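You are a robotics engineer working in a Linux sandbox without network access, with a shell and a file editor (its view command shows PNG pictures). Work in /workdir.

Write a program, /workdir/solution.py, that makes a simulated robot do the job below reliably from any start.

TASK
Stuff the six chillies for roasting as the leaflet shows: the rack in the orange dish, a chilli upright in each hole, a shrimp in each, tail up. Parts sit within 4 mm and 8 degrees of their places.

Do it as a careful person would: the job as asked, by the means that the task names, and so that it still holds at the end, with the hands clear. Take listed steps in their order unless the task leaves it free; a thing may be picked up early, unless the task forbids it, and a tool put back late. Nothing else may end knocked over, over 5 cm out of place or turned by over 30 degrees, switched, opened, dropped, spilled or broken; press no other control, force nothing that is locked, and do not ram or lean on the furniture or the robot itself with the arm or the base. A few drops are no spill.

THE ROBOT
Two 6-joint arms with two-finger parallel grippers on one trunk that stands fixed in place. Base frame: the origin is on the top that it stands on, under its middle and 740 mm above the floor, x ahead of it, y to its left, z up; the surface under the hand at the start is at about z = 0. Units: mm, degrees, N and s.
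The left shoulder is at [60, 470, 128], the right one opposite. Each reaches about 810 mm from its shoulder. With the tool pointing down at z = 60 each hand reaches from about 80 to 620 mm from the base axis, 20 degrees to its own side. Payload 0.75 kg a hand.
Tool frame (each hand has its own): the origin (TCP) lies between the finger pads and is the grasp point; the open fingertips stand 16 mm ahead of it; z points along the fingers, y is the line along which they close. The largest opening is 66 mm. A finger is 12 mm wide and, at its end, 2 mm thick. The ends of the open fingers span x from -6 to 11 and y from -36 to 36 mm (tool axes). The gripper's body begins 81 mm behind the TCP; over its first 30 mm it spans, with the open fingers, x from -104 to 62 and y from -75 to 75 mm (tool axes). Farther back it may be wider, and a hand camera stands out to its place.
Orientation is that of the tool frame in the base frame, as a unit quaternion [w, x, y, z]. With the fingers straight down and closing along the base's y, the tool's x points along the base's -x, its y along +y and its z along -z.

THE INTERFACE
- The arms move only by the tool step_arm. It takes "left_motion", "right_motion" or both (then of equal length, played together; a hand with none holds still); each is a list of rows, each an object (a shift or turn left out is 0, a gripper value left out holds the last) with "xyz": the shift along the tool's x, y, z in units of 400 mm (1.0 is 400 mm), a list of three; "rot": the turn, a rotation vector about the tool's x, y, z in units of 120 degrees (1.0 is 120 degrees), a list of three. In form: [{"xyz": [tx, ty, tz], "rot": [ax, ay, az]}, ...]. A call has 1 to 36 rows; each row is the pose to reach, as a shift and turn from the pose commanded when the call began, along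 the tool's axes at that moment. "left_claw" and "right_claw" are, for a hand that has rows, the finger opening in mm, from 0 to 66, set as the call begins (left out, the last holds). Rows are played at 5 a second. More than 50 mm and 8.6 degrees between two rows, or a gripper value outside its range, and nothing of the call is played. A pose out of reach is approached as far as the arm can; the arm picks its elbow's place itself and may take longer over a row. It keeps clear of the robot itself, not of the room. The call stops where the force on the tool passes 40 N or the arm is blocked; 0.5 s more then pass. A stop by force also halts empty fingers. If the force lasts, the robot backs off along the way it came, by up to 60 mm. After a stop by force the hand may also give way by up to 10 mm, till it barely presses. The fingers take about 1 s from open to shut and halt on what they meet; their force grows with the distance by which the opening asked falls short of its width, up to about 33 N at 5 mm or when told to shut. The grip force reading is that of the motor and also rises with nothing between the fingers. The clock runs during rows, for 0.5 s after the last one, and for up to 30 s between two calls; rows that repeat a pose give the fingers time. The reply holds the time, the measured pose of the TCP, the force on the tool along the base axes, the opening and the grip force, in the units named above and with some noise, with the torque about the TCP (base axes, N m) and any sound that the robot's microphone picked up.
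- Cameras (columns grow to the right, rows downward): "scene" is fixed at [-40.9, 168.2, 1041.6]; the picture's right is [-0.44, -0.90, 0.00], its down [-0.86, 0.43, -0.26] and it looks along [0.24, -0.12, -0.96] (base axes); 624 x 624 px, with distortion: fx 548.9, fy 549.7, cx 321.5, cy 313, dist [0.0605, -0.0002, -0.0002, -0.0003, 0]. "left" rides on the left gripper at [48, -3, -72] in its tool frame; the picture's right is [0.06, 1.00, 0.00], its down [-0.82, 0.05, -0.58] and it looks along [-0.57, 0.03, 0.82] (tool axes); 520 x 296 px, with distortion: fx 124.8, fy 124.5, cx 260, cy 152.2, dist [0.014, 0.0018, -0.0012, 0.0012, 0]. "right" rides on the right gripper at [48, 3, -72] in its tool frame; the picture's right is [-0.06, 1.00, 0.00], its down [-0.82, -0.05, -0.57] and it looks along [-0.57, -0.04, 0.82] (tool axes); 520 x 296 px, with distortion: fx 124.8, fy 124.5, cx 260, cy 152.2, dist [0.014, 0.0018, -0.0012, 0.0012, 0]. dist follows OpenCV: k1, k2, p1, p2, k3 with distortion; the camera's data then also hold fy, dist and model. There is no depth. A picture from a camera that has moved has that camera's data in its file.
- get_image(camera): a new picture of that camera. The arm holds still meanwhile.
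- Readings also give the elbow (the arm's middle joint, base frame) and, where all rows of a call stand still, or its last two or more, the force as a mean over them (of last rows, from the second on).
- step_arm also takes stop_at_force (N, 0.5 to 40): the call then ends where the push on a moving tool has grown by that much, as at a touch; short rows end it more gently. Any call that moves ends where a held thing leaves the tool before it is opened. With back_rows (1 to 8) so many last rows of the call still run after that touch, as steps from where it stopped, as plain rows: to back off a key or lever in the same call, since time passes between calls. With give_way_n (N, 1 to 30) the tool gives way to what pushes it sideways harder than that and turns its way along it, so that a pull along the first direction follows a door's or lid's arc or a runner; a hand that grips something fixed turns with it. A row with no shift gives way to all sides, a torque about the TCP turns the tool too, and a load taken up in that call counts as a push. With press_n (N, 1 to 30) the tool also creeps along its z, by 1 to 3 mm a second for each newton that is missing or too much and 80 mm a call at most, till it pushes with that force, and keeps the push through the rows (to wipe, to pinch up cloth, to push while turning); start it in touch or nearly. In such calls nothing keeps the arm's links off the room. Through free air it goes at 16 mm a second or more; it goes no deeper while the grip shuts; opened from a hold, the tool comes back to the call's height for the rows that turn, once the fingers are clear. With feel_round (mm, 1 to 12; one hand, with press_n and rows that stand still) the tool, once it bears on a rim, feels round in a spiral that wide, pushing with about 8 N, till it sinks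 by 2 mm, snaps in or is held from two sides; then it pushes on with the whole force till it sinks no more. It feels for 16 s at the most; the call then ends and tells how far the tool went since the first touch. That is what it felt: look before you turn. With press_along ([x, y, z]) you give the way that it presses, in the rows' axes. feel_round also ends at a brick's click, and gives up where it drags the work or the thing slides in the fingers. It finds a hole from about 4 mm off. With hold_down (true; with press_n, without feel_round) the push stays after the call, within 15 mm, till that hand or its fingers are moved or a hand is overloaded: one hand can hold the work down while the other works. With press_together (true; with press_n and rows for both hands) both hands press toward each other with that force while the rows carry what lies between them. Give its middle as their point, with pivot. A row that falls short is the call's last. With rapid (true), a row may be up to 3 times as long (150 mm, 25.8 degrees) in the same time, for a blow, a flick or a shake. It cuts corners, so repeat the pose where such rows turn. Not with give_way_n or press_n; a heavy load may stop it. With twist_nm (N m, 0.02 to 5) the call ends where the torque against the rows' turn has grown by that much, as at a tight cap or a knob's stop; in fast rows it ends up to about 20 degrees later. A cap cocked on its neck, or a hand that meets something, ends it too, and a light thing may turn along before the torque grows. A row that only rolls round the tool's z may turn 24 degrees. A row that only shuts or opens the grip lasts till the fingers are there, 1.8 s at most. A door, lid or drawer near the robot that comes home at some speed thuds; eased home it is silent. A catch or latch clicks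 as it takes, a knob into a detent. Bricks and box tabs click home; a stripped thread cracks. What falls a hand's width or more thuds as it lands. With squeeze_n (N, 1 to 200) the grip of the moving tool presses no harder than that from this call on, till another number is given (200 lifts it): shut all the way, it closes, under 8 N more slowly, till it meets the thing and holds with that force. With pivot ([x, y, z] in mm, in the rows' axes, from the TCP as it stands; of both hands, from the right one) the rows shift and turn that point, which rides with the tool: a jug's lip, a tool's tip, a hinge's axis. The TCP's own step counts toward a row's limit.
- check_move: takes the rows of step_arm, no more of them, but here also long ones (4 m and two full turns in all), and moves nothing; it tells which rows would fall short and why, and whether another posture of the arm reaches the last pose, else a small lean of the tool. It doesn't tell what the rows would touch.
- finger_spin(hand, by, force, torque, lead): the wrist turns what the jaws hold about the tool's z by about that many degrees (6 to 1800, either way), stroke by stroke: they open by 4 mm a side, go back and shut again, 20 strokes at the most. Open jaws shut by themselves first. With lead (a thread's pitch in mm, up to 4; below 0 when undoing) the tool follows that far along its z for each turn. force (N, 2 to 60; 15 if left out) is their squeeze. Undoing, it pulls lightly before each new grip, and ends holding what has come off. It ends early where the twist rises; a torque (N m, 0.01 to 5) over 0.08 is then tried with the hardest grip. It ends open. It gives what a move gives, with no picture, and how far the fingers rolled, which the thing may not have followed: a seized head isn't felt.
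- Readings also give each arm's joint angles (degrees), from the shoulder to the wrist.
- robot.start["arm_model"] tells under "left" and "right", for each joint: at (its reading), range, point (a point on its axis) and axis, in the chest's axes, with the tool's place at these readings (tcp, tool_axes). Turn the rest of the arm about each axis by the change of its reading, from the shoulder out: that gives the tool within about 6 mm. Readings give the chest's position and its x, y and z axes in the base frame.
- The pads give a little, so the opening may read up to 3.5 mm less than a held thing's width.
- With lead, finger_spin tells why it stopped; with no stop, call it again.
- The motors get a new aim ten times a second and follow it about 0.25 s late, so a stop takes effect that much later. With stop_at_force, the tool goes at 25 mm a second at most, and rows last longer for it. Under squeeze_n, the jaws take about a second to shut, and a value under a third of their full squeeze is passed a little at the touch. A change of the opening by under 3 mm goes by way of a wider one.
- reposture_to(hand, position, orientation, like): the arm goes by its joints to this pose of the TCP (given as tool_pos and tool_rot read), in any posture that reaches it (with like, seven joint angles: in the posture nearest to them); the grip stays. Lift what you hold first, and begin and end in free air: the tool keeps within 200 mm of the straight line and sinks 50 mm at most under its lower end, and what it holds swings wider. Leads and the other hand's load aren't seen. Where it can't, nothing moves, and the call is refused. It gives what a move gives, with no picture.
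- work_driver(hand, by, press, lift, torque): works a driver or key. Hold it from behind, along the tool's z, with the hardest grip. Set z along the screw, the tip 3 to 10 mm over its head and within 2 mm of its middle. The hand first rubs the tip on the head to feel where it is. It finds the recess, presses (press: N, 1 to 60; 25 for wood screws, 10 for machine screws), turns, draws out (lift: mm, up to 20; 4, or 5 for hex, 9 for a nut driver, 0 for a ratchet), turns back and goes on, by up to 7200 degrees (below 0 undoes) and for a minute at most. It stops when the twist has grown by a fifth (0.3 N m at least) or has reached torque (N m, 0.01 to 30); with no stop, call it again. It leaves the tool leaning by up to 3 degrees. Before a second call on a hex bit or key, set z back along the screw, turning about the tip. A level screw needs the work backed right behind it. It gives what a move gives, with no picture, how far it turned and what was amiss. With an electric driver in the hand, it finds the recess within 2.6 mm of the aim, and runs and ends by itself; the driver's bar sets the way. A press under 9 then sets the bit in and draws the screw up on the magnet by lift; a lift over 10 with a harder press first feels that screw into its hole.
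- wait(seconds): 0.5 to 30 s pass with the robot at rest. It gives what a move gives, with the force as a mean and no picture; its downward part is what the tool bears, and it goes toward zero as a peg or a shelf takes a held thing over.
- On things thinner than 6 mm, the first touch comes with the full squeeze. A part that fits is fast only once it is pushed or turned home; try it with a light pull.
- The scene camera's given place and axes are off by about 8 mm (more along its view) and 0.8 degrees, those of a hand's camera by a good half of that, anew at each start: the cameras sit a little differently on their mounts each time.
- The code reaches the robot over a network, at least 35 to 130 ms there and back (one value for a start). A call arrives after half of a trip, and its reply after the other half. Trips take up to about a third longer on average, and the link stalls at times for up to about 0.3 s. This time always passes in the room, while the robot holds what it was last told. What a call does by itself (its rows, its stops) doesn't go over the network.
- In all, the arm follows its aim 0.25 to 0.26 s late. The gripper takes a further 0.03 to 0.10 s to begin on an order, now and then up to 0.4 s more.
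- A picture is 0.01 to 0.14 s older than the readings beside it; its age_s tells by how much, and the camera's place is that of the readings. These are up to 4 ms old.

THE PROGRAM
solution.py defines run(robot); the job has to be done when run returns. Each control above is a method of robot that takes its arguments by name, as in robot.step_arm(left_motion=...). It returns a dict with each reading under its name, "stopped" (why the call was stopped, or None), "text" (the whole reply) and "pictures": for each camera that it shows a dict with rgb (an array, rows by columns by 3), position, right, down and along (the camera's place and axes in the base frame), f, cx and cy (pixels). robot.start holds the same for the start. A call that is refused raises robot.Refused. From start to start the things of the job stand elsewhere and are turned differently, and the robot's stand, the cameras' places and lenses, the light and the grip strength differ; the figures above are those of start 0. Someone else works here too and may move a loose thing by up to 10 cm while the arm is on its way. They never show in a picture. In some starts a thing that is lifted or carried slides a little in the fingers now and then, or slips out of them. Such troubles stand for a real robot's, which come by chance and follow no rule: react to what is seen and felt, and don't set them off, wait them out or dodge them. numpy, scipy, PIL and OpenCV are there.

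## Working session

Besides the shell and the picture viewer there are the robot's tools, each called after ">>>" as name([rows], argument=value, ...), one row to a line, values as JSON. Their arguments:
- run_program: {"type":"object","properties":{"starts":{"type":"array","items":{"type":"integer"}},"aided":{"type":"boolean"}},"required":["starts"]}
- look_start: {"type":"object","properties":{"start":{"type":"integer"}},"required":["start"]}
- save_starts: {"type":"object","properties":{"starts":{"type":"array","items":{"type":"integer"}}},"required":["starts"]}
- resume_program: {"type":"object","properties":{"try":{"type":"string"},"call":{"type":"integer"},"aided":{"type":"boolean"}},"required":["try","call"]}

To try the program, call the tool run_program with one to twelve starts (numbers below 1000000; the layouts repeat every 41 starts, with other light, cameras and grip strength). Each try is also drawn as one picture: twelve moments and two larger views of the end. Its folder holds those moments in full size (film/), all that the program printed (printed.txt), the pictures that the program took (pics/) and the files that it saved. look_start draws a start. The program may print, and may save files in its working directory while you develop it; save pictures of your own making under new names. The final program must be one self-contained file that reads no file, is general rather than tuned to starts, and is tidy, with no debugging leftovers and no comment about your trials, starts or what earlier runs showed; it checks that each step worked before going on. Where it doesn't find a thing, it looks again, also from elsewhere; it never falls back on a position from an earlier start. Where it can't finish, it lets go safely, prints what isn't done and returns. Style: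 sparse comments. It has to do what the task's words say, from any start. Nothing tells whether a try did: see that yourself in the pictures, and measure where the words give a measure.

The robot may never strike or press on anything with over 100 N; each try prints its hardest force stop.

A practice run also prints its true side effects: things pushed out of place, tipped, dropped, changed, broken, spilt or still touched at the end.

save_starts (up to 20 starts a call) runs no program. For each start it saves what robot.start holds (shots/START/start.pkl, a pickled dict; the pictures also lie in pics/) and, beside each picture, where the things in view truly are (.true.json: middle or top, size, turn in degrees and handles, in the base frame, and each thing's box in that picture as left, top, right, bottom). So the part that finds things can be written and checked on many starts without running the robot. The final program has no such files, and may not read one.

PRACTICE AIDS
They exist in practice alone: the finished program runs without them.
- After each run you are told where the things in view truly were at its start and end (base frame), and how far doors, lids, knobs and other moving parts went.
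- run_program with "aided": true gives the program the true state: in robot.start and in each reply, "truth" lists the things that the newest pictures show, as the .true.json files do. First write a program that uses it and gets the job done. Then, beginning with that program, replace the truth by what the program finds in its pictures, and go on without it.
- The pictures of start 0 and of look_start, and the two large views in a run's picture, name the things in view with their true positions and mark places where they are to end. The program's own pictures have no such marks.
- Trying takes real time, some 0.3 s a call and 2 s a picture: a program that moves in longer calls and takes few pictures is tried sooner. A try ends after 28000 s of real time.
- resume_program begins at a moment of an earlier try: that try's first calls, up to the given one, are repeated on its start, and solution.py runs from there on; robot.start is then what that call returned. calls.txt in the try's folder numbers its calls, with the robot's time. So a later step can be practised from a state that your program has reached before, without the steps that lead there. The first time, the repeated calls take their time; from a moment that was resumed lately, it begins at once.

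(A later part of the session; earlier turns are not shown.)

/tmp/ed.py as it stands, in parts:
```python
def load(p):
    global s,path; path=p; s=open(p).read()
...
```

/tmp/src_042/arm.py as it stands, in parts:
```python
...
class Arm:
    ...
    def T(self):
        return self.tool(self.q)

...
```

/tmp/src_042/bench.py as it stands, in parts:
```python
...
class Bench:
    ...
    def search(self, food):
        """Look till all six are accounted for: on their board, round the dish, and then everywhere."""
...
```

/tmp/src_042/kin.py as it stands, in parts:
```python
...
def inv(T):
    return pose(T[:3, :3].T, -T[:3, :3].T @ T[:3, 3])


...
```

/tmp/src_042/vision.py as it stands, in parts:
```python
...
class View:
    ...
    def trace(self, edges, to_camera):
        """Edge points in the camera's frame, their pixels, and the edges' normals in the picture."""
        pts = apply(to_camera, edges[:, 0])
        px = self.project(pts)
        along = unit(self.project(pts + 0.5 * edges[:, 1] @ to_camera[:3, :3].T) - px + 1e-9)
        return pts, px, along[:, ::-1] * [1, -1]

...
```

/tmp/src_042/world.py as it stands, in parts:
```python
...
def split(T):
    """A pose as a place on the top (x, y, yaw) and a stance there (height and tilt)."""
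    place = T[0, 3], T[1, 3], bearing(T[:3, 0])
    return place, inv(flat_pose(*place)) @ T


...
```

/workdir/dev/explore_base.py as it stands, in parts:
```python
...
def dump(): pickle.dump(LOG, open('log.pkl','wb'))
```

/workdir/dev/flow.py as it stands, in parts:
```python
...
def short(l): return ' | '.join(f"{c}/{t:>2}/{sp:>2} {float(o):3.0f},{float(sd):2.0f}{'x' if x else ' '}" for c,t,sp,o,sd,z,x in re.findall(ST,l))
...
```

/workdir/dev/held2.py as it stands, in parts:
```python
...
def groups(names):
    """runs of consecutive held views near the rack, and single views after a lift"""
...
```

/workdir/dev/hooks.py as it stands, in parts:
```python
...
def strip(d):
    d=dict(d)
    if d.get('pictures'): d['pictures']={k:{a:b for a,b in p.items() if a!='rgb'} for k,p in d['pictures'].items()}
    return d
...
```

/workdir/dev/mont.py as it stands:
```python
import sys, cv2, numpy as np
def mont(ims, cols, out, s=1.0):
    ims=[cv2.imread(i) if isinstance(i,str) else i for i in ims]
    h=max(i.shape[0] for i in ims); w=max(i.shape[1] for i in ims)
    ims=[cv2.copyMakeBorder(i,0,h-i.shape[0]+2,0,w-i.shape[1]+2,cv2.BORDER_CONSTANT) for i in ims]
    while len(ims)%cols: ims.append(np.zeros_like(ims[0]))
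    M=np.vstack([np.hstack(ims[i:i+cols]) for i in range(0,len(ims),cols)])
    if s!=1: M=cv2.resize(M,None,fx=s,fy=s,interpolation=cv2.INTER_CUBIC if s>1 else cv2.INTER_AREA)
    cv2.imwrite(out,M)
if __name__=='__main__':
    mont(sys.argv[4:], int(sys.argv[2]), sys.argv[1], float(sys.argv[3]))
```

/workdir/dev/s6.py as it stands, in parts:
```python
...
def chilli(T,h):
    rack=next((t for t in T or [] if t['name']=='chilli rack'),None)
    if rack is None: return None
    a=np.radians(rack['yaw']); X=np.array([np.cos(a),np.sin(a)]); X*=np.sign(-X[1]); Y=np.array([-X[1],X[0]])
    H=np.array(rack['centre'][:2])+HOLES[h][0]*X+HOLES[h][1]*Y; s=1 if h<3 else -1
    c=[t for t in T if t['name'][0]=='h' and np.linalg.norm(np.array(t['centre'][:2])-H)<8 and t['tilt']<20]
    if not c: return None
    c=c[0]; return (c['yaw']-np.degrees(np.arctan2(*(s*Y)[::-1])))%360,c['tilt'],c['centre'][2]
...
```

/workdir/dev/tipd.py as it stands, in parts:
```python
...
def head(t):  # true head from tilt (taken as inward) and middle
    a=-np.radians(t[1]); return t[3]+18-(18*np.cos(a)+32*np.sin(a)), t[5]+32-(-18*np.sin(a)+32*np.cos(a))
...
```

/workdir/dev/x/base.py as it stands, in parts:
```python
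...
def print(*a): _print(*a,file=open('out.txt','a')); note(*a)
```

```bash
cd /workdir; export OMP_NUM_THREADS=1; cat > dev/s7.py <<'EOF'
import pickle,numpy as np,sys
sys.path.insert(0,'dev')
from s6 import chilli
np.set_printoptions(precision=2,suppress=True,linewidth=200)
N=pickle.load(open('/tmp/N.pkl','rb')); logs={}
for n in N:
    f=n['f']
    if f not in logs: logs[f]=pickle.load(open(f'runs/042_start{f}/log.pkl','rb'))
    L=logs[f]; ks=[k for k in range(n['k'],n['k']+n['calls']) if L[k][0]=='get_image']
    c=chilli(L[ks[-1]][2]['truth'],n['h']); n['off']=abs((c[0])%36-18) if c else 99
pickle.dump(N,open('/tmp/N2.pkl','wb'))
off=np.array([n['off'] for n in N]); T=np.array([n['tips'][-1] for n in N]); A=np.array([n['ats'] for n in N]); R=np.array([n['rel'] for n in N]); L=A[:,2]; head=L[:,3]+0.558*L[:,1]
for a,b in ((-1,1.5),(1.5,3.5),(3.5,6),(6,9),(9,13),(13,19)):
    S=(off>a)&(off<=b); print(a,b,S.sum(),'push',np.bincount(T[S,0].astype(int),minlength=8),'rel',np.bincount(R[S,0].astype(int),minlength=8),'head',head[S].mean().round(2),head[S].std().round(2),'|sd|',np.abs(R[S,4]).mean().round(2),'pushes',np.mean([len(n['tips'])-1 for n,s in zip(N,S) if s]).round(2))
D=off<=3.5
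for a,b in((-9,-0.75),(-0.75,0),(0,.5),(.5,1),(1,1.5),(1.5,2),(2,2.75),(2.75,9)):
    S=(head>a)&(head<=b)&D
    if S.any(): print(a,b,S.sum(),'landed',np.bincount(L[S,0].astype(int),minlength=8),'rel',np.bincount(R[S,0].astype(int),minlength=8),'out',np.sort(R[S,3]).round(1))
print('believed',L[D,12].mean(),L[D,12].std(),'err',(head-L[:,12])[D].mean(),(head-L[:,12])[D].std(),'lean',L[D,1].mean(),L[D,1].std())
print('rel out',np.percentile(R[D,3],[10,25,50,75,90]),'sd',np.percentile(R[D,4],[10,25,50,75,90]))
for n,d in zip(N,D):
    if d and n['later']: print(n['f'],n['h'],n['rel'][[0,3,4]],' '.join(f'{x[0]:.0f}s:{x[1]:.0f}/{x[4]:.1f}' for x in n['later'][:1]+n['later'][1:][-1:]))
EOF
python dev/s7.py
```

```text
-1 1.5 129 push [ 0  0  0  0  0  7 38 84] rel [ 6  1  3  5  7 15 87  5] head 1.18 1.33 |sd| 1.4 pushes 1.12
1.5 3.5 22 push [ 0  0  0  0  0  2 20  0] rel [ 2  0  0  1  2  3 14  0] head 1.15 0.88 |sd| 1.55 pushes 1.23
3.5 6 25 push [ 0  0  0  0  0  2 23  0] rel [ 1  0  0  2  4 10  8  0] head 1.33 1.83 |sd| 1.76 pushes 1.76
6 9 16 push [ 0  0  0  0  0 11  5  0] rel [0 2 1 4 2 7 0 0] head 1.55 1.17 |sd| 2.12 pushes 2.56
9 13 12 push [ 0  0  0  0  0 12  0  0] rel [0 1 0 1 5 5 0 0] head 1.7 0.73 |sd| 1.67 pushes 3.0
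13 19 17 push [ 0  0  0  0  1 16  0  0] rel [0 1 1 6 9 0 0 0] head 1.75 0.59 |sd| 1.71 pushes 3.0
-9 -0.75 5 landed [0 0 0 0 0 1 3 1] rel [1 0 0 0 0 1 3 0] out [-4.6 -4.1 -3.6 -3.   5.1]
-0.75 0 13 landed [0 0 0 0 0 3 8 2] rel [0 0 0 2 0 2 9 0] out [-4.  -4.  -4.  -3.6 -3.4 -3.3 -3.  -3.  -3.  -2.9 -1.5  0.   2.3]
0 0.5 27 landed [ 0  0  0  0  0  3 21  3] rel [ 1  0  0  0  0  2 23  1] out [-4.  -4.  -3.7 -3.6 -3.6 -3.5 -3.5 -3.4 -3.4 -3.4 -3.3 -3.2 -3.1 -3.  -3.  -3.  -3.  -2.9 -2.9 -2.8 -2.8 -2.6 -2.6 -2.4 -1.1  0.2  5.2]
0.5 1 28 landed [ 0  0  0  0  0  1 20  7] rel [ 1  0  0  0  0  1 24  2] out [-3.6 -3.4 -3.4 -3.4 -3.1 -3.1 -3.  -3.  -3.  -3.  -3.  -3.  -3.  -3.  -2.9 -2.8 -2.8 -2.6 -2.5 -2.5 -2.4 -2.3 -2.3 -2.  -2.  -1.5 -0.9  5.3]
1 1.5 29 landed [ 0  0  0  0  0  4 21  4] rel [ 0  0  0  1  5  5 18  0] out [-3.4 -3.3 -3.  -2.9 -2.9 -2.7 -2.4 -2.4 -2.3 -2.3 -2.1 -2.1 -2.  -2.  -2.  -2.  -1.9 -1.8 -1.7 -1.6 -1.6 -1.  -0.8 -0.8 -0.4  0.   0.   0.3  1.9]
1.5 2 22 landed [ 0  0  0  1  2  1 10  8] rel [ 1  0  2  1  0  2 14  2] out [-3.  -2.8 -2.7 -2.7 -2.6 -2.6 -2.5 -2.3 -2.3 -2.1 -2.  -1.9 -1.8 -1.8 -1.8 -1.5 -1.  -0.3 -0.3  2.9  5.   6.5]
2 2.75 17 landed [0 0 1 0 2 6 7 1] rel [2 1 0 1 1 4 8 0] out [-3.  -2.3 -2.  -1.9 -1.5 -1.4 -1.3 -1.  -1.  -0.9 -0.9  0.   0.5  1.7  4.2  5.   5.1]
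2.75 9 9 landed [0 0 1 1 3 3 1 0] rel [1 0 1 1 3 1 2 0] out [-0.9 -0.5  0.   0.9  1.9  2.2  2.4  4.   6.3]
believed 0.7774834437086093 0.6795179617360498 err 0.39495364238410635 1.1724397121582302 lean 6.033112582781457 1.7393658680929402
rel out [-3.4 -3.  -2.3 -1.   1.9] sd [-2. -1.  0.  1.  2.]
71 1 [ 4.   2.4 -1. ] 135s:0/4.6
71 1 [ 5. -3.  2.] 120s:6/-4.4
71 0 [ 6.  -3.7  0. ] 103s:6/-3.7
71 2 [ 4.   1.9 -1. ] 77s:3/3.3
71 1 [ 6. -4. -1.] 54s:6/-4.0
71 0 [ 5.  -2.1 -1. ] 156s:5/-1.5 278s:3/0.1
71 2 [ 5.  -2.9  2. ] 129s:4/-1.5
71 1 [ 6. -2. -0.] 105s:6/-2.0 227s:6/-2.0
71 4 [ 6.  -2.4 -2. ] 46s:6/-2.4 168s:5/-1.6
71 2 [ 7.  -3.1 -1. ] 97s:6/-3.1
71 3 [ 6.  -3.5  2. ] 71s:6/-3.5
71 5 [ 6.  -2.5  2. ] 40s:6/-2.5
72 3 [ 3.   2.3 -5. ] 247s:1/5.0
72 0 [ 7.  -2.5  1. ] 156s:5/-1.5 426s:0/6.6
72 2 [ 6.  -4.6 -0. ] 131s:6/-4.6
72 1 [ 6.  -3.6  1. ] 98s:6/-3.6
72 3 [ 6.  -3.6  0. ] 66s:6/-3.6
72 5 [ 0.   4.9 -1. ] 37s:0/4.9
72 4 [ 6.  -0.5  0. ] 10s:6/-0.5 148s:4/1.3
72 2 [ 6.  -3.6  0. ] 108s:6/-3.6
72 1 [ 7.  -2.1 -2. ] 77s:6/-2.1
72 3 [ 6.  -4.1 -3. ] 49s:6/-4.1
72 5 [ 6.  -1.5  1. ] 16s:6/-1.5 148s:3/1.3
72 2 [ 6.  -3.4 -1. ] 104s:7/-3.4
72 1 [ 6.  -1.5  0. ] 80s:6/-2.4 247s:6/-2.4
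72 3 [ 6.  -3.4 -1. ] 48s:6/-3.4 480s:6/-3.4
72 4 [ 5. -2. -3.] 14s:5/-2.0 110s:2/1.0
72 0 [ 6.  -0.9 -3. ] 68s:4/1.3
72 2 [ 6.  -3.4 -1. ] 44s:6/-3.4 186s:7/-3.4
72 5 [ 7. -3. -2.] 15s:7/-3.0 261s:6/-2.8
72 0 [ 1.   5.1 -2. ] 43s:1/6.1
72 4 [ 3.  -0.3 -1. ] 14s:3/-0.3 85s:2/0.5
72 0 [ 6. -1. -2.] 40s:6/-0.9 234s:5/-0.9
72 1 [ 6.  -3.4 -0. ] 14s:6/-3.4
72 2 [ 6.  -3.6  0. ] 76s:6/-3.6 166s:6/-3.6
72 1 [ 6.  -2.6  1. ] 51s:6/-2.6 141s:6/-2.6
72 4 [ 4.   1.7 -0. ] 26s:4/1.7 78s:3/2.6
72 5 [ 6.  -2.5  1. ] 28s:6/-2.5 66s:6/-2.5
72 4 [ 6.  -3.4 -0. ] 14s:6/-3.4
73 5 [ 6.  -3.3  2. ] 29s:6/-3.3
73 5 [ 6.  -3.4  1. ] 61s:6/-3.4
73 4 [ 0.   5.3 -2. ] 31s:0/5.3
73 0 [5. 0. 3.] 124s:3/3.1
73 1 [ 6.  -2.4  0. ] 98s:6/-2.4
73 3 [ 7.  -3.5 -0. ] 69s:7/-3.5 435s:6/-4.4
73 5 [ 6.  -3.3  2. ] 40s:6/-3.3
73 4 [ 6.  -2.8 -2. ] 13s:6/-2.8 379s:5/-1.9
73 0 [ 5. -1.  4.] 113s:3/1.0
73 2 [4.  1.9 2. ] 85s:4/2.9
73 1 [ 6.  -2.4  0. ] 60s:6/-2.4 172s:6/-2.4
73 5 [ 6.  -2.1  3. ] 26s:6/-2.1
73 0 [ 0.   6.3 -2. ] 85s:1/6.3
73 2 [ 6.  -2.6 -2. ] 57s:5/-2.6 171s:4/-1.6
73 5 [ 6.  -2.3  2. ] 28s:6/-2.3 142s:6/-2.3
73 0 [ 6.  -2.6 -0. ] 52s:6/-2.6
73 1 [ 6.  -2.3  1. ] 29s:6/-2.3 66s:6/-2.3
73 0 [ 6.  -1.6 -0. ] 14s:6/-1.6
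74 3 [ 5.  0. -1.] 303s:2/3.0
74 4 [ 4.  -0.8  2. ] 206s:4/-0.8 355s:0/6.2
74 5 [ 6.  -2.9  0. ] 78s:6/-2.9 227s:6/-2.9
74 1 [ 5.  -0.9 -0. ] 64s:5/-1.0
74 3 [ 6.  -2.8  1. ] 35s:6/-2.8 149s:6/-2.7
74 1 [0.  4.2 1. ] 87s:0/5.2
74 5 [ 6.  -2.9  0. ] 57s:6/-2.8 520s:6/-2.8
74 0 [3.  0.3 3. ] 94s:1/3.3
74 1 [ 6. -3. -2.] 70s:6/-3.0
74 3 [ 6.  -2.9 -0. ] 38s:6/-2.9 291s:6/-2.9
74 4 [ 6.  -2.7  3. ] 13s:6/-2.7
74 0 [0.  5.1 0. ] 110s:0/5.1
74 1 [ 5.  -0.8  1. ] 56s:5/-0.8 170s:2/2.3
74 4 [ 6. -2. -2.] 27s:6/-2.0
74 0 [ 6. -3. -1.] 90s:6/-3.0 178s:6/-3.0
74 4 [ 6.  -2.7  3. ] 33s:6/-2.7 121s:6/-2.7
74 1 [ 5.  -1.1 -3. ] 60s:4/-0.1
74 3 [ 6.  -2.7  2. ] 31s:6/-2.7
75 0 [ 6.  -2.8  1. ] 98s:6/-2.8
75 1 [ 6.  -3.1 -3. ] 44s:5/-2.2
75 0 [ 6. -3. -1.] 92s:6/-3.0 246s:6/-3.0
75 1 [0.  5.2 0. ] 43s:0/5.2
75 3 [ 6.  -2.8  1. ] 13s:6/-2.8 167s:6/-2.9
75 1 [ 6. -3. -1.] 65s:6/-4.0
75 4 [ 6.  -0.9 -0. ] 14s:6/-0.9 54s:6/-0.9
75 1 [ 6.  -2.9 -0. ] 14s:6/-2.9
76 0 [ 6. -3.  2.] 127s:6/-4.0
76 1 [ 6. -3. -2.] 70s:6/-3.0
76 3 [ 0.  5. -0.] 41s:0/5.0
76 0 [ 6. -1.  1.] 124s:5/0.0 194s:3/2.0
76 1 [ 6. -2. -0.] 71s:6/-3.0
76 3 [ 6. -3.  2.] 42s:6/-3.0 327s:4/0.0
76 4 [ 6. -3. -2.] 13s:6/-3.0 391s:3/0.0
76 1 [ 6. -4. -1.] 45s:6/-4.0
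76 0 [4. 0. 1.] 68s:3/3.0
76 1 [ 6. -3.  1.] 15s:6/-3.0
76 0 [ 6. -3.  2.] 97s:6/-3.0
76 2 [ 3.  0. -0.] 72s:3/0.0
76 1 [ 6. -3. -0.] 44s:6/-3.0 182s:3/0.0
76 5 [ 6. -1. -1.] 13s:6/-1.0 151s:6/-1.0
76 0 [ 6. -2.  1.] 69s:6/-2.0 114s:6/-2.0
76 2 [ 6. -2. -3.] 42s:6/-2.0 87s:6/-2.0
76 3 [ 5. -3.  2.] 13s:5/-3.0 58s:4/-3.0
76 4 [ 6. -4.  1.] 14s:6/-4.0
77 0 [ 6.  -1.5 -7. ] 110s:4/0.6
77 1 [5.  0.2 2. ] 56s:5/1.2 179s:0/5.3
77 4 [ 6.  -1.9  2. ] 28s:6/-1.9 151s:2/1.1
77 0 [ 6.  -1.8  2. ] 100s:5/-0.1
77 3 [3.  2.2 1. ] 39s:2/3.2
77 5 [2. 4. 4.] 13s:2/4.0
77 0 [2. 5. 4.] 138s:1/6.3
77 1 [ 6.  -2.6  0. ] 112s:6/-2.6 344s:1/5.1
77 3 [ 6.  -3.6 -0. ] 82s:6/-2.6 314s:6/-3.4
77 5 [ 5.  -1.8  2. ] 56s:4/0.2 148s:0/5.5
77 4 [2.  2.9 4. ] 29s:2/2.9
77 0 [ 5.  -0.9  3. ] 67s:5/-0.1
77 2 [ 6.  -3.4 -2. ] 43s:6/-3.4
77 4 [0.  6.5 0. ] 13s:0/6.5
77 0 [ 5.  -2.3  6. ] 113s:4/-0.3
77 2 [ 3.   0.5 -1. ] 86s:1/2.6
77 5 [ 6.  -1.6  1. ] 58s:6/-1.6
77 4 [ 6.  -2.3 -2. ] 32s:6/-2.3
78 4 [ 6. -3. -0.] 134s:6/-3.0 523s:6/-4.0
78 5 [ 6. -3. -1.] 37s:6/-3.0 426s:7/-4.0
78 3 [ 6. -4. -0.] 26s:6/-4.0
78 0 [ 6. -2.  1.] 92s:6/-2.0 231s:6/-2.0
78 1 [ 6.  -1.9 -4. ] 42s:6/-1.9
78 3 [ 6. -3.  1.] 13s:6/-3.0 152s:6/-3.0
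78 1 [ 6. -4.  2.] 14s:6/-4.0
78 2 [ 6. -2. -0.] 36s:6/-2.0 75s:6/-3.0
78 1 [ 6. -3.  1.] 13s:6/-3.0
78 1 [ 6. -3.  2.] 14s:6/-3.0
79 2 [4. 0. 0.] 522s:1/5.9
79 2 [ 6.  -3.1 -0. ] 162s:6/-2.2
79 1 [ 5.  -1.8 -2. ] 134s:3/1.8
79 3 [ 6.  -1.8  2. ] 104s:5/-2.7 244s:3/-0.5
79 5 [ 6.  -2.3 -0. ] 80s:5/-3.2
79 2 [ 6.  -1.3  1. ] 86s:6/-1.3 370s:6/-2.2
79 1 [ 4.   0.9 -1. ] 59s:4/0.9 187s:0/5.4
79 5 [ 6.  -3.3  4. ] 31s:6/-3.3
79 3 [ 6.  -3.2  4. ] 71s:5/-1.4
79 5 [ 6.  -2.8 -2. ] 43s:6/-2.8
79 0 [ 6.  -1.9 -1. ] 122s:5/-1.4
79 1 [ 6.  -2.3  1. ] 95s:6/-2.3
79 3 [ 5.  -1.4  5. ] 64s:4/-1.4
79 5 [ 6.  -2.9  3. ] 35s:6/-2.9
80 4 [ 6.  -3.4  0. ] 145s:6/-3.4 425s:6/-3.4
80 5 [ 4.  -0.4  0. ] 50s:4/-0.4 172s:1/2.7
80 0 [ 6.  -1.7 -1. ] 95s:6/-2.7 345s:5/-1.9
80 2 [ 6.  -1.5 -1. ] 71s:5/-0.7 187s:3/2.3
80 3 [ 6.  -2.3  0. ] 38s:6/-2.3 220s:5/-2.3
80 5 [ 6.  -2.4  1. ] 12s:6/-2.4 194s:6/-2.6
80 2 [ 5.  -0.3 -0. ] 14s:5/-0.3 106s:4/0.6
80 4 [ 6.  -2.6 -1. ] 13s:6/-2.6 58s:6/-2.6
```

```bash
cd /workdir; export OMP_NUM_THREADS=1; cat > dev/s8.py <<'EOF'
import pickle,numpy as np,collections
np.set_printoptions(precision=2,suppress=True,linewidth=200)
N=[n for n in pickle.load(open('/tmp/N2.pkl','rb')) if n['off']<=6]
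T=np.array([n['tips'][-1] for n in N]); T0=np.array([n['tips'][0] for n in N]); A=np.array([n['ats'] for n in N]); R=np.array([n['rel'] for n in N]); L=A[:,2]
head=L[:,3]+0.558*L[:,1]; err=head-L[:,12]
# tips: 0-5 truth, 6-7 mouth, 8-10 lean, 11-13 mid, 14-16 head ; ats: 0-5 truth, 6-8 lean, 9-11 mid, 12-14 head
touch=T[:,14]+13*np.sin(np.radians(T[:,9])); short=T[:,6]-5.4-touch
print('short',short.mean(),short.std())
def reg(y,F,S,label):
    X=np.c_[np.ones(len(y)),np.array(list(F.values())).T][S]; y=y[S]
    w=np.ones(len(y))
    for _ in range(10):
        b=np.linalg.lstsq(X*w[:,None],y*w,rcond=None)[0]; r=y-X@b; w=1/np.sqrt(np.maximum(1,np.abs(r)/1.0))
    se=np.sqrt(np.diag(np.linalg.inv(X.T@X)))*r.std()
    print(label,len(y),'sd',y.std().round(2),'->',r.std().round(2),'mad',(1.48*np.median(np.abs(y-np.median(y)))).round(2),'->',(1.48*np.median(np.abs(r))).round(2),' '.join(f'{k}:{v:.2f}±{s:.2f}' for k,v,s in zip(['c',*F],b,se)))
    return r
stood=(T0[:,0]>=5)*1.; h=np.array([n['h'] for n in N]); left=np.array([n.get('arm')=='left' for n in N])*1.
S=np.ones(len(N),bool)
F=dict(bel=L[:,12],short=short,stood=stood,mouth=T[:,6],lean=L[:,7],far=(h<3)*1.,left=left,z=L[:,14],low=A[:,1,12])
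reg(head,F,S,'head')
reg(L[:,3],F,S,'landed out')
reg(L[:,1],F,S,'landed lean')
S6=R[:,0]>=6
r=reg(R[:,3],F,S6,'rel out')
reg(R[:,3],dict(head=head,lean=L[:,1]),S6,'rel out true')
reg((R[:,0]>=6)*1.,F,S,'stay')
reg((R[:,0]>=6)*1.,dict(head=head,lean=L[:,1],sd=np.abs(L[:,4]),rsd=np.abs(R[:,4]),z=L[:,5],spin=np.abs(L[:,2])),S,'stay true')
G=dict(belmid=L[:,10],belhead=L[:,13],mouthy=T[:,7],mouth0=T0[:,7],tipy=T[:,15],sd0=T0[:,4],far=(h<3)*1.)
reg(R[:,4],G,S,'rel sd'); reg(L[:,4],G,S,'landed sd'); reg(R[:,4],dict(l=L[:,4],m=T[:,7]),S,'rel sd from landed')
for name,y in (('err',err),('head',head),('sd',R[:,4]),('out6',np.where(S6,R[:,3],np.nan))):
    P=[];Q=[]
    for i,n in enumerate(N):
        for j in range(i):
            if N[j]['f']==n['f'] and np.isfinite(y[i]+y[j]): (P if N[j]['h']==n['h'] else Q).append((y[i],y[j]))
    print(name,'same hole',np.corrcoef(np.array(P).T)[0,1].round(2),len(P),'same start',np.corrcoef(np.array(Q).T)[0,1].round(2))
for s in (0,1): print('stood',s,(stood==s).sum(),head[stood==s].mean(),head[stood==s].std(),np.bincount(R[stood==s,0].astype(int)),np.percentile(R[(stood==s)&S6,3],[10,25,50,75,90]),np.abs(R[stood==s,4]).mean())
EOF
python dev/s8.py
```

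```text
short 0.24666814698891606 1.0406011861528506
head 176 sd 1.37 -> 1.19 mad 0.97 -> 0.74 c:-0.71±4.52 bel:0.95±0.16 short:0.10±0.10 stood:-0.24±0.19 mouth:-0.60±0.29 lean:0.22±0.74 far:-0.03±0.19 left:-0.25±0.28 z:0.10±0.18 low:0.17±0.21
landed out 176 sd 1.66 -> 1.38 mad 1.04 -> 0.96 c:-2.87±5.26 bel:1.00±0.19 short:0.07±0.12 stood:-0.58±0.22 mouth:-0.06±0.34 lean:-0.02±0.86 far:-0.28±0.22 left:-0.44±0.33 z:0.20±0.21 low:0.13±0.24
landed lean 176 sd 1.82 -> 1.75 mad 1.48 -> 1.34 c:5.55±6.66 bel:-0.31±0.24 short:-0.03±0.15 stood:0.50±0.28 mouth:-0.33±0.43 lean:0.15±1.09 far:0.43±0.28 left:0.24±0.42 z:-0.38±0.27 low:-0.12±0.31
rel out 114 sd 0.81 -> 0.71 mad 0.81 -> 0.61 c:-5.66±3.51 bel:0.75±0.14 short:0.02±0.08 stood:-0.18±0.14 mouth:-0.33±0.26 lean:-0.16±0.56 far:0.28±0.14 left:-0.19±0.22 z:0.10±0.15 low:0.06±0.16
rel out true 114 sd 0.81 -> 0.49 mad 0.81 -> 0.49 c:-3.58±0.20 head:0.72±0.05 lean:0.04±0.03
stay 176 sd 0.48 -> 0.42 mad 0.0 -> 0.52 c:-3.07±1.59 bel:-0.23±0.06 short:-0.02±0.03 stood:0.27±0.07 mouth:-0.36±0.10 lean:-0.34±0.26 far:-0.09±0.07 left:0.16±0.10 z:0.04±0.06 low:0.04±0.07
stay true 176 sd 0.48 -> 0.41 mad 0.0 -> 0.43 c:0.33±0.12 head:-0.08±0.03 lean:0.07±0.02 sd:0.04±0.05 rsd:-0.12±0.03 z:0.07±0.04 spin:0.03±0.03
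rel sd 176 sd 1.97 -> 1.76 mad 1.48 -> 1.38 c:0.43±0.21 belmid:-2.86±1.47 belhead:3.93±1.39 mouthy:2.92±1.05 mouth0:-0.01±0.23 tipy:-0.25±0.16 sd0:0.16±0.10 far:-0.39±0.28
landed sd 176 sd 1.03 -> 0.78 mad 1.48 -> 0.71 c:0.27±0.09 belmid:0.25±0.65 belhead:0.75±0.61 mouthy:0.71±0.47 mouth0:-0.09±0.10 tipy:-0.05±0.07 sd0:0.11±0.04 far:-0.44±0.12
rel sd from landed 176 sd 1.97 -> 1.3 mad 1.48 -> 1.11 c:0.11±0.10 l:1.43±0.10 m:0.08±0.21
err same hole 0.1 242 same start -0.01
head same hole 0.14 242 same start -0.05
sd same hole 0.09 242 same start 0.04
out6 same hole 0.2 100 same start -0.07
stood 0 115 1.3625739130434784 1.5608234563614702 [ 7  1  3  6 12 23 60  3] [-3.6 -3.  -2.7 -2.  -1.5] 1.5478260869565217
stood 1 61 0.8800655737704923 0.805625952926015 [ 2  0  0  2  1  5 49  2] [-3.6  -3.3  -3.   -2.35 -2.  ] 1.3114754098360655
```

```bash
cd /workdir; export OMP_NUM_THREADS=1; cat >> dev/s8.py <<'EOF'
print('---')
ac=np.clip(T[:,7],-2,2)
for k,nm in ((1,'low'),(2,'landed')):
    e=A[:,k,12:15]-np.c_[0*ac+(0.8 if k==2 else 0.8-0.7-0.42),-0.65*ac,0*ac+(0.7 if k==2 else 4.7)]
    print(nm,e.mean(0),e.std(0),'lean',A[:,k,6:9].mean(0),A[:,k,6:9].std(0)); 
    if k==1: e1=e
print('diff',(e-e1).mean(0),(e-e1).std(0))
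print(np.percentile(np.linalg.norm(e[:,:2],axis=1),[10,25,50,75,90]))
G=dict(ex=e[:,0],ey=e[:,1],ac=ac,roll=L[:,6]+1.3*ac,far=(h<3)*1.,left=left)
reg(R[:,4],G,S,'rel sd'); reg(L[:,4],G,S,'landed sd')
good=(R[:,0]>=6)&(np.linalg.norm(np.c_[R[:,3:5],0*ac+1.8],axis=1)<3.9)
for a,b in ((-9,0),(0,.4),(.4,.8),(.8,1.2),(1.2,1.6),(1.6,9)):
    Q=(L[:,12]>a)&(L[:,12]<=b); print(a,b,Q.sum(),'stay',(R[Q,0]>=6).mean().round(2),'good',good[Q].mean().round(2),np.percentile(R[Q&S6,3],[10,50,90]))
for a,b in ((0,.3),(.3,.6),(.6,.9),(.9,9)):
    Q=(abs(e[:,1])>a)&(abs(e[:,1])<=b); print('ey',a,b,Q.sum(),'stay',(R[Q,0]>=6).mean().round(2),'good',good[Q].mean().round(2),np.abs(R[Q,4]).mean().round(2))
for a,b in ((-9,0),(0,.5),(.5,1),(1,1.5),(1.5,9)):
    Q=(L[:,14]>a)&(L[:,14]<=b); print('z',a,b,Q.sum(),'stay',(R[Q,0]>=6).mean().round(2),'good',good[Q].mean().round(2),np.abs(R[Q,4]).mean().round(2))
for a in range(1,12):
    Q=(L[:,1]==a)
    if Q.any(): print('lean',a,Q.sum(),'stay',(R[Q,0]>=6).mean().round(2),'good',good[Q].mean().round(2),np.abs(R[Q,4]).mean().round(2),head[Q].mean().round(1))
EOF
python dev/s8.py | sed -n '/---/,$p'; python - <<'EOF'
import re
ls=[re.sub(r' +',' ',l.strip()) for l in open('/workdir/runs/042_start78/trace.txt')]
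i=[k for k,l in enumerate(ls) if '#var' in l][6]
print('\n'.join(l[:190] for l in ls[i:i+34]))
EOF
```

```text
---
low [-0.01  0.06 -0.24] [0.45 0.44 0.76] lean [-0.14 -5.98 -0.  ] [0.67 0.2  0.18]
landed [-0.04  0.09  0.08] [0.67 0.56 0.49] lean [-0.12 -6.   -0.01] [0.61 0.15 0.15]
diff [-0.03  0.03  0.32] [0.72 0.67 0.82]
[0.27 0.43 0.7  0.98 1.3 ]
rel sd 176 sd 1.97 -> 1.79 mad 1.48 -> 1.41 c:-0.13±0.41 ex:-0.24±0.20 ey:0.96±0.27 ac:0.20±0.29 roll:2.42±1.14 far:-0.54±0.28 left:0.62±0.42
landed sd 176 sd 1.03 -> 0.79 mad 1.48 -> 0.69 c:0.25±0.18 ex:-0.13±0.09 ey:0.98±0.12 ac:0.26±0.13 roll:-0.18±0.50 far:-0.51±0.12 left:0.03±0.19
-9 0 24 stay 0.62 good 0.17 [-4.  -3.3 -2.1]
0 0.4 31 stay 0.84 good 0.48 [-3.85 -3.   -2.15]
0.4 0.8 53 stay 0.68 good 0.43 [-3.45 -2.85 -1.9 ]
0.8 1.2 32 stay 0.66 good 0.59 [-2.9 -2.1 -1. ]
1.2 1.6 23 stay 0.57 good 0.35 [-3.  -2.7 -1.6]
1.6 9 13 stay 0.23 good 0.23 [-1.4 -1.  -1. ]
ey 0 0.3 73 stay 0.73 good 0.49 1.34
ey 0.3 0.6 58 stay 0.66 good 0.38 1.43
ey 0.6 0.9 22 stay 0.41 good 0.27 1.41
ey 0.9 9 22 stay 0.59 good 0.32 2.0
z -9 0 10 stay 0.5 good 0.2 1.8
z 0 0.5 45 stay 0.69 good 0.4 1.53
z 0.5 1 82 stay 0.62 good 0.46 1.43
z 1 1.5 27 stay 0.78 good 0.41 1.52
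z 1.5 9 12 stay 0.5 good 0.25 1.08
lean 1 4 stay 0.5 good 0.5 1.5 1.7
lean 2 7 stay 0.14 good 0.14 1.14 1.4
lean 3 9 stay 0.33 good 0.0 1.44 1.0
lean 4 12 stay 0.33 good 0.08 0.92 1.7
lean 5 19 stay 0.63 good 0.37 1.42 0.6
lean 6 44 stay 0.73 good 0.39 1.48 1.1
lean 7 49 stay 0.76 good 0.55 1.41 1.1
lean 8 25 stay 0.76 good 0.56 1.48 1.3
lean 9 5 stay 0.6 good 0.4 4.0 1.1
lean 10 2 stay 0.5 good 0.5 1.0 6.1
567 1056s #var 0 5 0.7
567 1056s nestle 0
567 1056s regrip <shrimp 0 [346.4 190.8 69.7]> _
567 1056s plan_regrip Plan(5,left,<shrimp 0 [346.4 190.8 69.7]>) 0.9s
567 1056s close_on left <shrimp 0 [346.4 190.6 69.7]> @[ 8.9 -0. 60. ] _ _
568 1059s travel left [43. 8. 95. 3. 78. 43.] 0.0s
569 1059s look left [339.2 192.6 145.3] ch[ 4.8 0.5 -0.5] ra[ 4.8 -0.5 -0. ] sh 0.0s
570 1061s grip 32 -> 31.8
571 1062s reach [338.4 192.1 118. ] miss [-0.9 -1.2 0.1] F [0.5 0.2 1.2] o 31.8
572 1063s reach [338.4 192.1 98. ] miss [-1. -0.6 -0.1] F [ 0.6 -1.1 1.6] o 31.8
573 1066s grip 0 15 -> 13.4
574 1068s #at 0 R0,1,0 0/1/0 2.0,-2,25 X || lean [-0.5 0.5 -1.1] mid [ 2. 0.7 26.3] head [ 1.8 0.8 26.5] o13.4 f14.6
574 1068s reach [334.1 192.2 121.7] miss [0.7 0.8 1.5] F [ 0.2 0.7 -1.9] o 13.4
576 1069s look left [327.7 192.3 122.2] ch[ 4.8 0.5 -0.5] ra[ 4.8 -0.5 -0. ] sh 0.0s
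576 1069s #tip 0 R0,1,0 0/5/1 -2.0,-1,26 X || [ 0.7 -0.5] lean [ 0.1 -4.8 -0.3] mid [-2.6 0.4 26.4] head [ 0.1 0.6 25. ] o13.4 f14.7
577 1071s #at 0 R0,1,0 7/5/1 -12.0,-2,26 X || lean [-0.1 -5. -0.2] mid [-11.8 1.2 26.6] head [-8.9 1.2 25.1] o13.7 f7.5
577 1071s reach [317.7 192.4 122.4] miss [ 0.8 1. -0. ] F [ 3.4 -2.1 0.8] o 13.7
578 1071s look left [318.5 193.3 122.5] ch[ 4.8 0.5 -0.5] ra[ 4.8 -0.5 -0. ] sh 0.0s
578 1071s #tip 0 R0,1,0 7/5/1 -12.0,-2,26 X || [-4.9 -0.2] lean [-0.1 -5. -0.2] mid [-11.7 1.1 26.6] head [-8.9 1.1 25.2] o13.7 f7.5
579 1073s #at 0 R0,1,0 6/7/1 -6.0,-2,23 X || lean [ 0.3 -6.1 -0. ] mid [-6.1 1.1 23.7] head [-2.6 1.3 21.9] o13.7 f7.9
579 1073s reach [323.6 191.7 119.9] miss [-0.2 1.2 -0.5] F [0.7 0. 0.8] o 13.7
580 1074s #at 0 R0,1,0 6/7/1 -4.0,-1,6 X || lean [ 0.3 -6.1 0.1] mid [-4.1 -0.3 6.6] head [-0.6 -0.2 4.9] o13.7 f7.7
580 1074s reach [325.8 191.8 102. ] miss [-0.3 -0.3 0.3] F [ 0.5 -0.3 1.8] o 13.7
581 1075s #at 0 R0,1,0 6/7/1 -2.0,-1,2 || lean [ 0.1 -6.1 -0.2] mid [-2.8 -0.3 2.6] head [ 0.7 -0.2 0.9] o13.7 f7.5
581 1075s reach [326.9 191.7 98.1] miss [-0.2 -0.1 0.2] F [ 0.2 -0.6 2.9] o 13.7
581 1075s release left 0 0
582 1077s grip 30 5 -> 29.6
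582 1077s withdraw left
583 1079s #rel 0 R0,1,0 6/6/1 -2.0,-1,2
583 1079s #var 2 5 0.7
583 1079s nestle 2
583 1079s regrip <shrimp 2 [343.9 79.3 69. ]> _
583 1079s plan_regrip Plan(5,left,<shrimp 2 [343.9 79.3 69. ]>) 0.9s
583 1079s close_on left <shrimp 2 [343.8 78.8 69. ]> @[ 8.9 -0. 60. ] _ _
```

```bash
cd /workdir; export OMP_NUM_THREADS=1; cat > dev/s9.py <<'EOF'
import sys,re,glob,numpy as np
np.set_printoptions(precision=2,suppress=True,linewidth=200)
R=[]
for f in sorted(glob.glob('runs/04[12]*/trace.txt')):
    for l in open(f):
        l=re.sub(r' +',' ',l.strip())
        if '#aud' in l: A=l.split('#aud')[1].split(' ',2)[2].split('|')
        if '#est' in l:
            for h,(a,e) in enumerate(zip(A,l.split('#est')[1].split('|'))):
                m=re.search(r'(\d+)/(\d+)/(\S+) (\S+?),(\S+?),(\S+)',a); n=re.search(r'(\S+)/(\S+)/(\S+) (\S+?),(\S+?),(\S+) r\d+ h(-?[\d.]+)',e)
                if m and n and float(m[4])<1 and abs(float(m[5]))<5 and float(m[1])>=4:
                    R.append([*map(float,m.groups()),*map(float,n.groups()),h,int(f[14:16])])
R=np.array(R); print(len(R))
a=np.linspace(-16,8,241); g=32*np.sin(np.radians(a))-18*(1-np.cos(np.radians(a)))
lean=np.interp(R[:,9]-R[:,12],g,a); h=R[:,13]
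def reg(y,F,label,S=None):
    S=np.ones(len(y),bool) if S is None else S
    X=np.c_[np.ones(len(y)),np.array(list(F.values())).T][S]; y=y[S]
    b=np.linalg.lstsq(X,y,rcond=None)[0]; r=y-X@b; se=np.sqrt(np.diag(np.linalg.inv(X.T@X)))*r.std()
    print(label,len(y),'sd',y.std().round(2),'->',r.std().round(2),' '.join(f'{k}:{v:.2f}±{s:.2f}' for k,v,s in zip(['c',*F],b,se)))
e=R[:,3]-R[:,9]; print('true-est',e.mean(),e.std())
reg(e,dict(lean=lean+6),'e')
reg(e,dict(lean=lean+6,ch=R[:,6]-6),'e')
reg(e,dict(lean=lean+6,ch=R[:,6]-6,out=R[:,9]+2.5),'e')
reg(e,dict(lean=lean+6,ch=R[:,6]-6,out=R[:,9]+2.5,far=(h<3)*1.),'e')
reg(e,dict(rel=lean+R[:,6],far=(h<3)*1.),'e')
reg(R[:,0],dict(lean=lean+6,ch=R[:,6]-6,out=R[:,9]+2.5,far=(h<3)*1.),'chilli')
for k in range(6):
    S=h==k; print(k,S.sum(),'e',e[S].mean().round(2),e[S].std().round(2),'lean err',(lean+R[:,1])[S].mean().round(2),(lean+R[:,1])[S].std().round(2),'ch err',(R[:,6]-R[:,0])[S].mean().round(2),(R[:,6]-R[:,0])[S].std().round(2),'sd',(R[:,10]-R[:,4])[S].mean().round(2),(R[:,10]-R[:,4])[S].std().round(2))
S=R[:,0]>=6
reg(e,dict(lean=lean+6,ch=R[:,6]-6,out=R[:,9]+2.5,far=(h<3)*1.),'e6',S)
for a,b in ((-9,-3.7),(-3.7,-3.3),(-3.3,-3),(-3,-2.7),(-2.7,-2.3),(-2.3,-1.8),(-1.8,-1),(-1,1)):
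    Q=(R[:,9]>a)&(R[:,9]<=b); print(a,b,Q.sum(),R[Q,3].mean().round(2),R[Q,3].std().round(2),np.bincount(R[Q,0].astype(int),minlength=8))
EOF
python dev/s9.py; python - <<'EOF'
import pickle,numpy as np,glob,collections
c=collections.Counter()
for d in glob.glob('/workdir/runs/042*'):
    L=pickle.load(open(d+'/log.pkl','rb'))
    for t in L[-1][2].get('truth') or []:
        if t['name'][0]=='w': c[t['tilt'],t['centre'][2],tuple(t['foot_top_z'])]+=1
print(sorted(c.items()))
EOF
```

```text
280
true-est -0.1328571428571428 0.6584552113136644
e 280 sd 0.66 -> 0.62 c:-0.13±0.04 lean:0.13±0.02
e 280 sd 0.66 -> 0.61 c:-0.03±0.05 lean:0.18±0.03 ch:0.11±0.04
e 280 sd 0.66 -> 0.58 c:-0.09±0.05 lean:0.20±0.03 ch:-0.03±0.04 out:-0.26±0.05
e 280 sd 0.66 -> 0.51 c:-0.38±0.05 lean:0.12±0.02 ch:-0.02±0.04 out:-0.13±0.04 far:0.63±0.07
e 280 sd 0.66 -> 0.52 c:-0.35±0.05 rel:0.09±0.02 far:0.70±0.07
chilli 280 sd 0.73 -> 0.36 c:6.07±0.04 lean:-0.05±0.02 ch:0.42±0.03 out:-0.07±0.03 far:-0.17±0.05
0 43 e 0.42 0.58 lean err 0.3 0.85 ch err -0.56 0.69 sd 0.23 0.91
1 43 e 0.45 0.45 lean err -0.31 1.05 ch err 0.0 0.75 sd 0.07 0.73
2 34 e -0.01 0.56 lean err 0.03 1.14 ch err -0.41 0.84 sd -0.12 0.68
3 57 e -0.64 0.55 lean err -1.04 0.71 ch err -0.75 0.71 sd -0.11 0.55
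4 48 e -0.35 0.46 lean err -0.19 1.59 ch err -0.48 0.61 sd -0.02 0.52
5 55 e -0.38 0.46 lean err -0.78 0.66 ch err -0.38 0.62 sd -0.18 0.64
e6 203 sd 0.63 -> 0.49 c:-0.40±0.05 lean:0.10±0.03 ch:0.06±0.06 out:-0.13±0.05 far:0.61±0.08
-9 -3.7 19 -4.06 1.16 [ 0  0  0  0  0  1 17  1]
-3.7 -3.3 18 -3.03 0.49 [ 0  0  0  0  0  0 17  1]
-3.3 -3 31 -3.19 0.64 [ 0  0  0  0  0  1 27  3]
-3 -2.7 33 -2.9 0.55 [ 0  0  0  0  0  2 30  1]
-2.7 -2.3 55 -2.69 0.48 [ 0  0  0  0  0  4 48  3]
-2.3 -1.8 46 -2.51 0.72 [ 0  0  0  0  0  9 36  1]
-1.8 -1 46 -1.5 0.74 [ 0  0  0  0 11 18 17  0]
-1 1 32 -0.48 0.76 [ 0  0  0  0 22  9  1  0]
[((1, 70.0, (37.0, 103.0)), 1), ((1, 70.0, (38.0, 103.0)), 1), ((3, 71.0, (37.0, 104.0)), 1), ((3, 71.0, (38.0, 104.0)), 2), ((3, 71.0, (38.0, 105.0)), 1), ((4, 69.0, (35.0, 103.0)), 1), ((4, 71.0, (37.0, 105.0)), 2), ((4, 71.0, (38.0, 105.0)), 1), ((5, 72.0, (37.0, 106.0)), 7), ((6, 72.0, (37.0, 106.0)), 10), ((6, 72.0, (37.0, 107.0)), 29), ((6, 96.0, (61.0, 130.0)), 1), ((6, 98.0, (63.0, 132.0)), 1), ((7, 96.0, (62.0, 131.0)), 1), ((8, 68.0, (33.0, 103.0)), 1)]
```

```bash
cd /workdir; cat dev/audit5.py; cat dev/lib2.py | head -60; cat dev/creep.py | head -30
```

```text
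# accuracy of the four-picture audit by margin, and the rack's drift from the same pictures
exec(open('/workdir/dev/snap.py').read())
import re,time
exec(_h[_h.index('def truth_of'):_h.index('def est(')]); STATE={}
def nums(s):
    m=re.search(r'C t(\d+) z(\d+) \| S t(\d+) spin(\S+) out(\S+) sd(\S+) z(\d+)',s); return m and [float(x) for x in m.groups()]
res=[]; dr=[]
for name in sys.argv[1:]:
    L,S,F=loaded(name); audits=[]; cur=None
    for l in open(rundir(name)+'/trace.txt'):
        w=l.split()
        if len(w)<3 or not w[0].isdigit(): continue
        if w[2]=='audit': cur={}; audits.append(cur)
        elif w[2] in('fill','nestle','set_right'): cur=None
        elif cur is not None and w[2]=='inspect': h=int(w[3]); cur[h]=[]
        elif cur is not None and w[2]=='look': cur[h].append(int(w[0]))
    for A in audits:
        if len(A)<6 or min(map(len,A.values()))<2: continue
        cs=[A[0][0],A[2][1],A[3][1],A[5][0]]
        J,_=restore(name,A[0][0]); vs=[view_at(J,name,c) for c in cs]
        J.world.keep(S[cs[-1]]['x'].copy(),S[cs[-1]]['P'].astype(float))
        dish=raised(J.world.spot('rack'),-FLOOR); T=L[cs[-1]][2]['truth']
        f=J.measure(Handle,dish,dish,[0.01,0.01,2,3,3,0.01],vs,['dish',*J.arms])
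        r,d=[next((t for t in T if t['name']==n),None) for n in('chilli rack','roasting dish')]
        if r and d: dr.append([f.quality,f.count,*((dish[:2,3]-f.T[:2,3])-(np.subtract(r['centre'],d['centre'])[:2])),wrap(bearing(dish[:3,0])-bearing(f.T[:3,0])-(r['yaw']-d['yaw']),180)])
        for h in range(6):
            parts=[J.standing(f,h) for f in(CHILLI,SHRIMP)]
            if None in parts: continue
            t0=time.process_time(); m=[J.update_standing(p,vs) for p in parts]; dt=time.process_time()-t0
            a=nums(truth_of(None,h,T))
            if not a: continue
            (sw,ow,sp),sh=J.posture(parts[1]); c=J.posture(parts[0])[0]
            res.append([m[1],m[0],sh[0]-a[4],sh[1]*(-1 if h<3 else 1)-a[5],sh[2]+69.9-a[6],sp-a[3],np.hypot(sw,ow)-a[2],dt])
np.set_printoptions(precision=2,suppress=True,linewidth=200)
r=np.array(res)
for lo,hi in((-1,0),(0,.05),(.05,.08),(.08,.11),(.11,.15),(.15,1)):
    v=r[(r[:,0]>lo)&(r[:,0]<=hi)]
    if len(v): print(lo,hi,len(v),v.mean(0),v.std(0)[2:])
d=np.array(dr); print(len(d),d.mean(0),d.std(0),d.min(0))
import pickle, sys, glob, json, os, time
sys.path.insert(0,'/workdir/dev')
from mont import mont
for f in os.environ.get('PARTS','kin arm room vision world').split(): exec(open(os.environ.get('SRC','/workdir/src')+f'/{f}.py').read())
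np.set_printoptions(precision=2, suppress=True, linewidth=200)
TN={'dish':'roasting dish','rack':'chilli rack','chilli board':'chilli board','shrimp board':'shrimp board'}
def bgr(a): return np.ascontiguousarray(np.clip(a,0,255).astype(np.uint8)[...,::-1])
def tpose(t): return flat_pose(t['centre'][0],t['centre'][1],t['yaw'])
def named(tr,n): return [t for t in tr if t['name']==n]
class Fake:
    def __init__(s,start): s.start=start
def events(run):
    """yields (index, kind, side, data)"""
    LOG=pickle.load(open(f'/workdir/runs/{run}/log.pkl','rb'))
    for i,e in enumerate(LOG):
        if len(e)==4: yield i,{'start':'start','step':'step','pic':'pic'}[e[0]],e[1],e[3]
        elif e[0]=='start': yield i,'start',None,e[2]
        elif e[0]=='get_image': yield i,'pic',e[1]['camera'],e[2]
        else: yield i,'step',None,e[2]
def big(view,s=2): return cv2.resize(bgr(view.rgb),None,fx=s,fy=s,interpolation=cv2.INTER_CUBIC)
def dots(im,px,s=2,col=(255,0,0),r=1):
    for p in px: cv2.circle(im,tuple(np.clip((p+0.5)*s-0.5,-999,9999).round().astype(int)),r,col,-1)
    return im
def rectify(view,T,z,hx,hy,res):
    xs=np.arange(-hx,hx,res); ys=np.arange(hy,-hy,-res)
    P=np.stack([*np.meshgrid(xs,ys),np.full((len(ys),len(xs)),z)],-1)
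    return bgr(cv2.remap(view.rgb,view.pixels(apply(T,P)).astype(np.float32),None,cv2.INTER_CUBIC))
# episodes of untouched holes: how the chilli's tilt changes with time
exec(open('/workdir/dev/snap.py').read())
import re
exec(_h[_h.index('def truth_of'):_h.index('def est(')]); STATE={}
def nums(s):
    m=re.search(r'C t(\d+) z(\d+)(?: \| S t(\d+) spin(\S+) out(\S+) sd(\S+) z(\d+))?',s); return m and [None if x is None else float(x) for x in m.groups()]
mode=sys.argv[1]
for name in sys.argv[2:]:
    L,S,F=loaded(name); ev=[]
    for l in open(rundir(name)+'/trace.txt'):
        w=l.split()
        if len(w)<3 or not w[0].isdigit(): continue
        if w[2]=='release': ev.append((int(w[0])+2,'rel',int(w[4])))
        if w[2] in('nestle','straighten'): ev.append((int(w[0])+4,'touch',int(w[3])))
        if w[2]=='stand': ev.append((int(w[0])+2,'touch',int(w[4])))
        if w[2]=='nudge_rack': ev+= [(int(w[0]),'touch',h) for h in range(6)]
    for i,k,h in ev:
        if k!='rel': continue
        j=min([a for a,b,c in ev if a>i and c==h and b=='touch']+[len(L)])
        ser=[(L[n][2]['t'],nums(truth_of(None,h,L[n][2]['truth']))) for n in range(i,min(j,len(L))) if L[n][2].get('truth') and 't' in L[n][2]]
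        ser=[(t,a) for t,a in ser if a]
        if len(ser)<2 or ser[-1][0]-ser[0][0]<60: continue
        a=ser[0][1]; kind='empty' if a[2] is None else 'stand' if a[6]>=71 and abs(a[2]-a[0])<3 else 'top'
        if kind!=mode: continue
        o=f"{name} h{h} C{a[0]:.0f}"+('' if a[2] is None else f" S{a[2]:.0f} sp{a[3]:.0f} o{a[4]:.0f} s{a[5]:.0f} z{a[6]:.0f}")+':'; last=a; n=0
        for t,b in ser:
            if mode=='stand' and b[6] is not None and b[6]<70: o+=f' FELL@{t-ser[0][0]:.0f}'; break
            if b[0]!=last[0] and n<7: o+=f' {b[0]:.0f}@{t-ser[0][0]:.0f}'; n+=1
            last=b
        else: o+=f" end@{t-ser[0][0]:.0f}"+('' if b[2] is None else f" S{b[2]:.0f} o{b[4]:.0f} s{b[5]:.0f} z{b[6]:.0f}")
```

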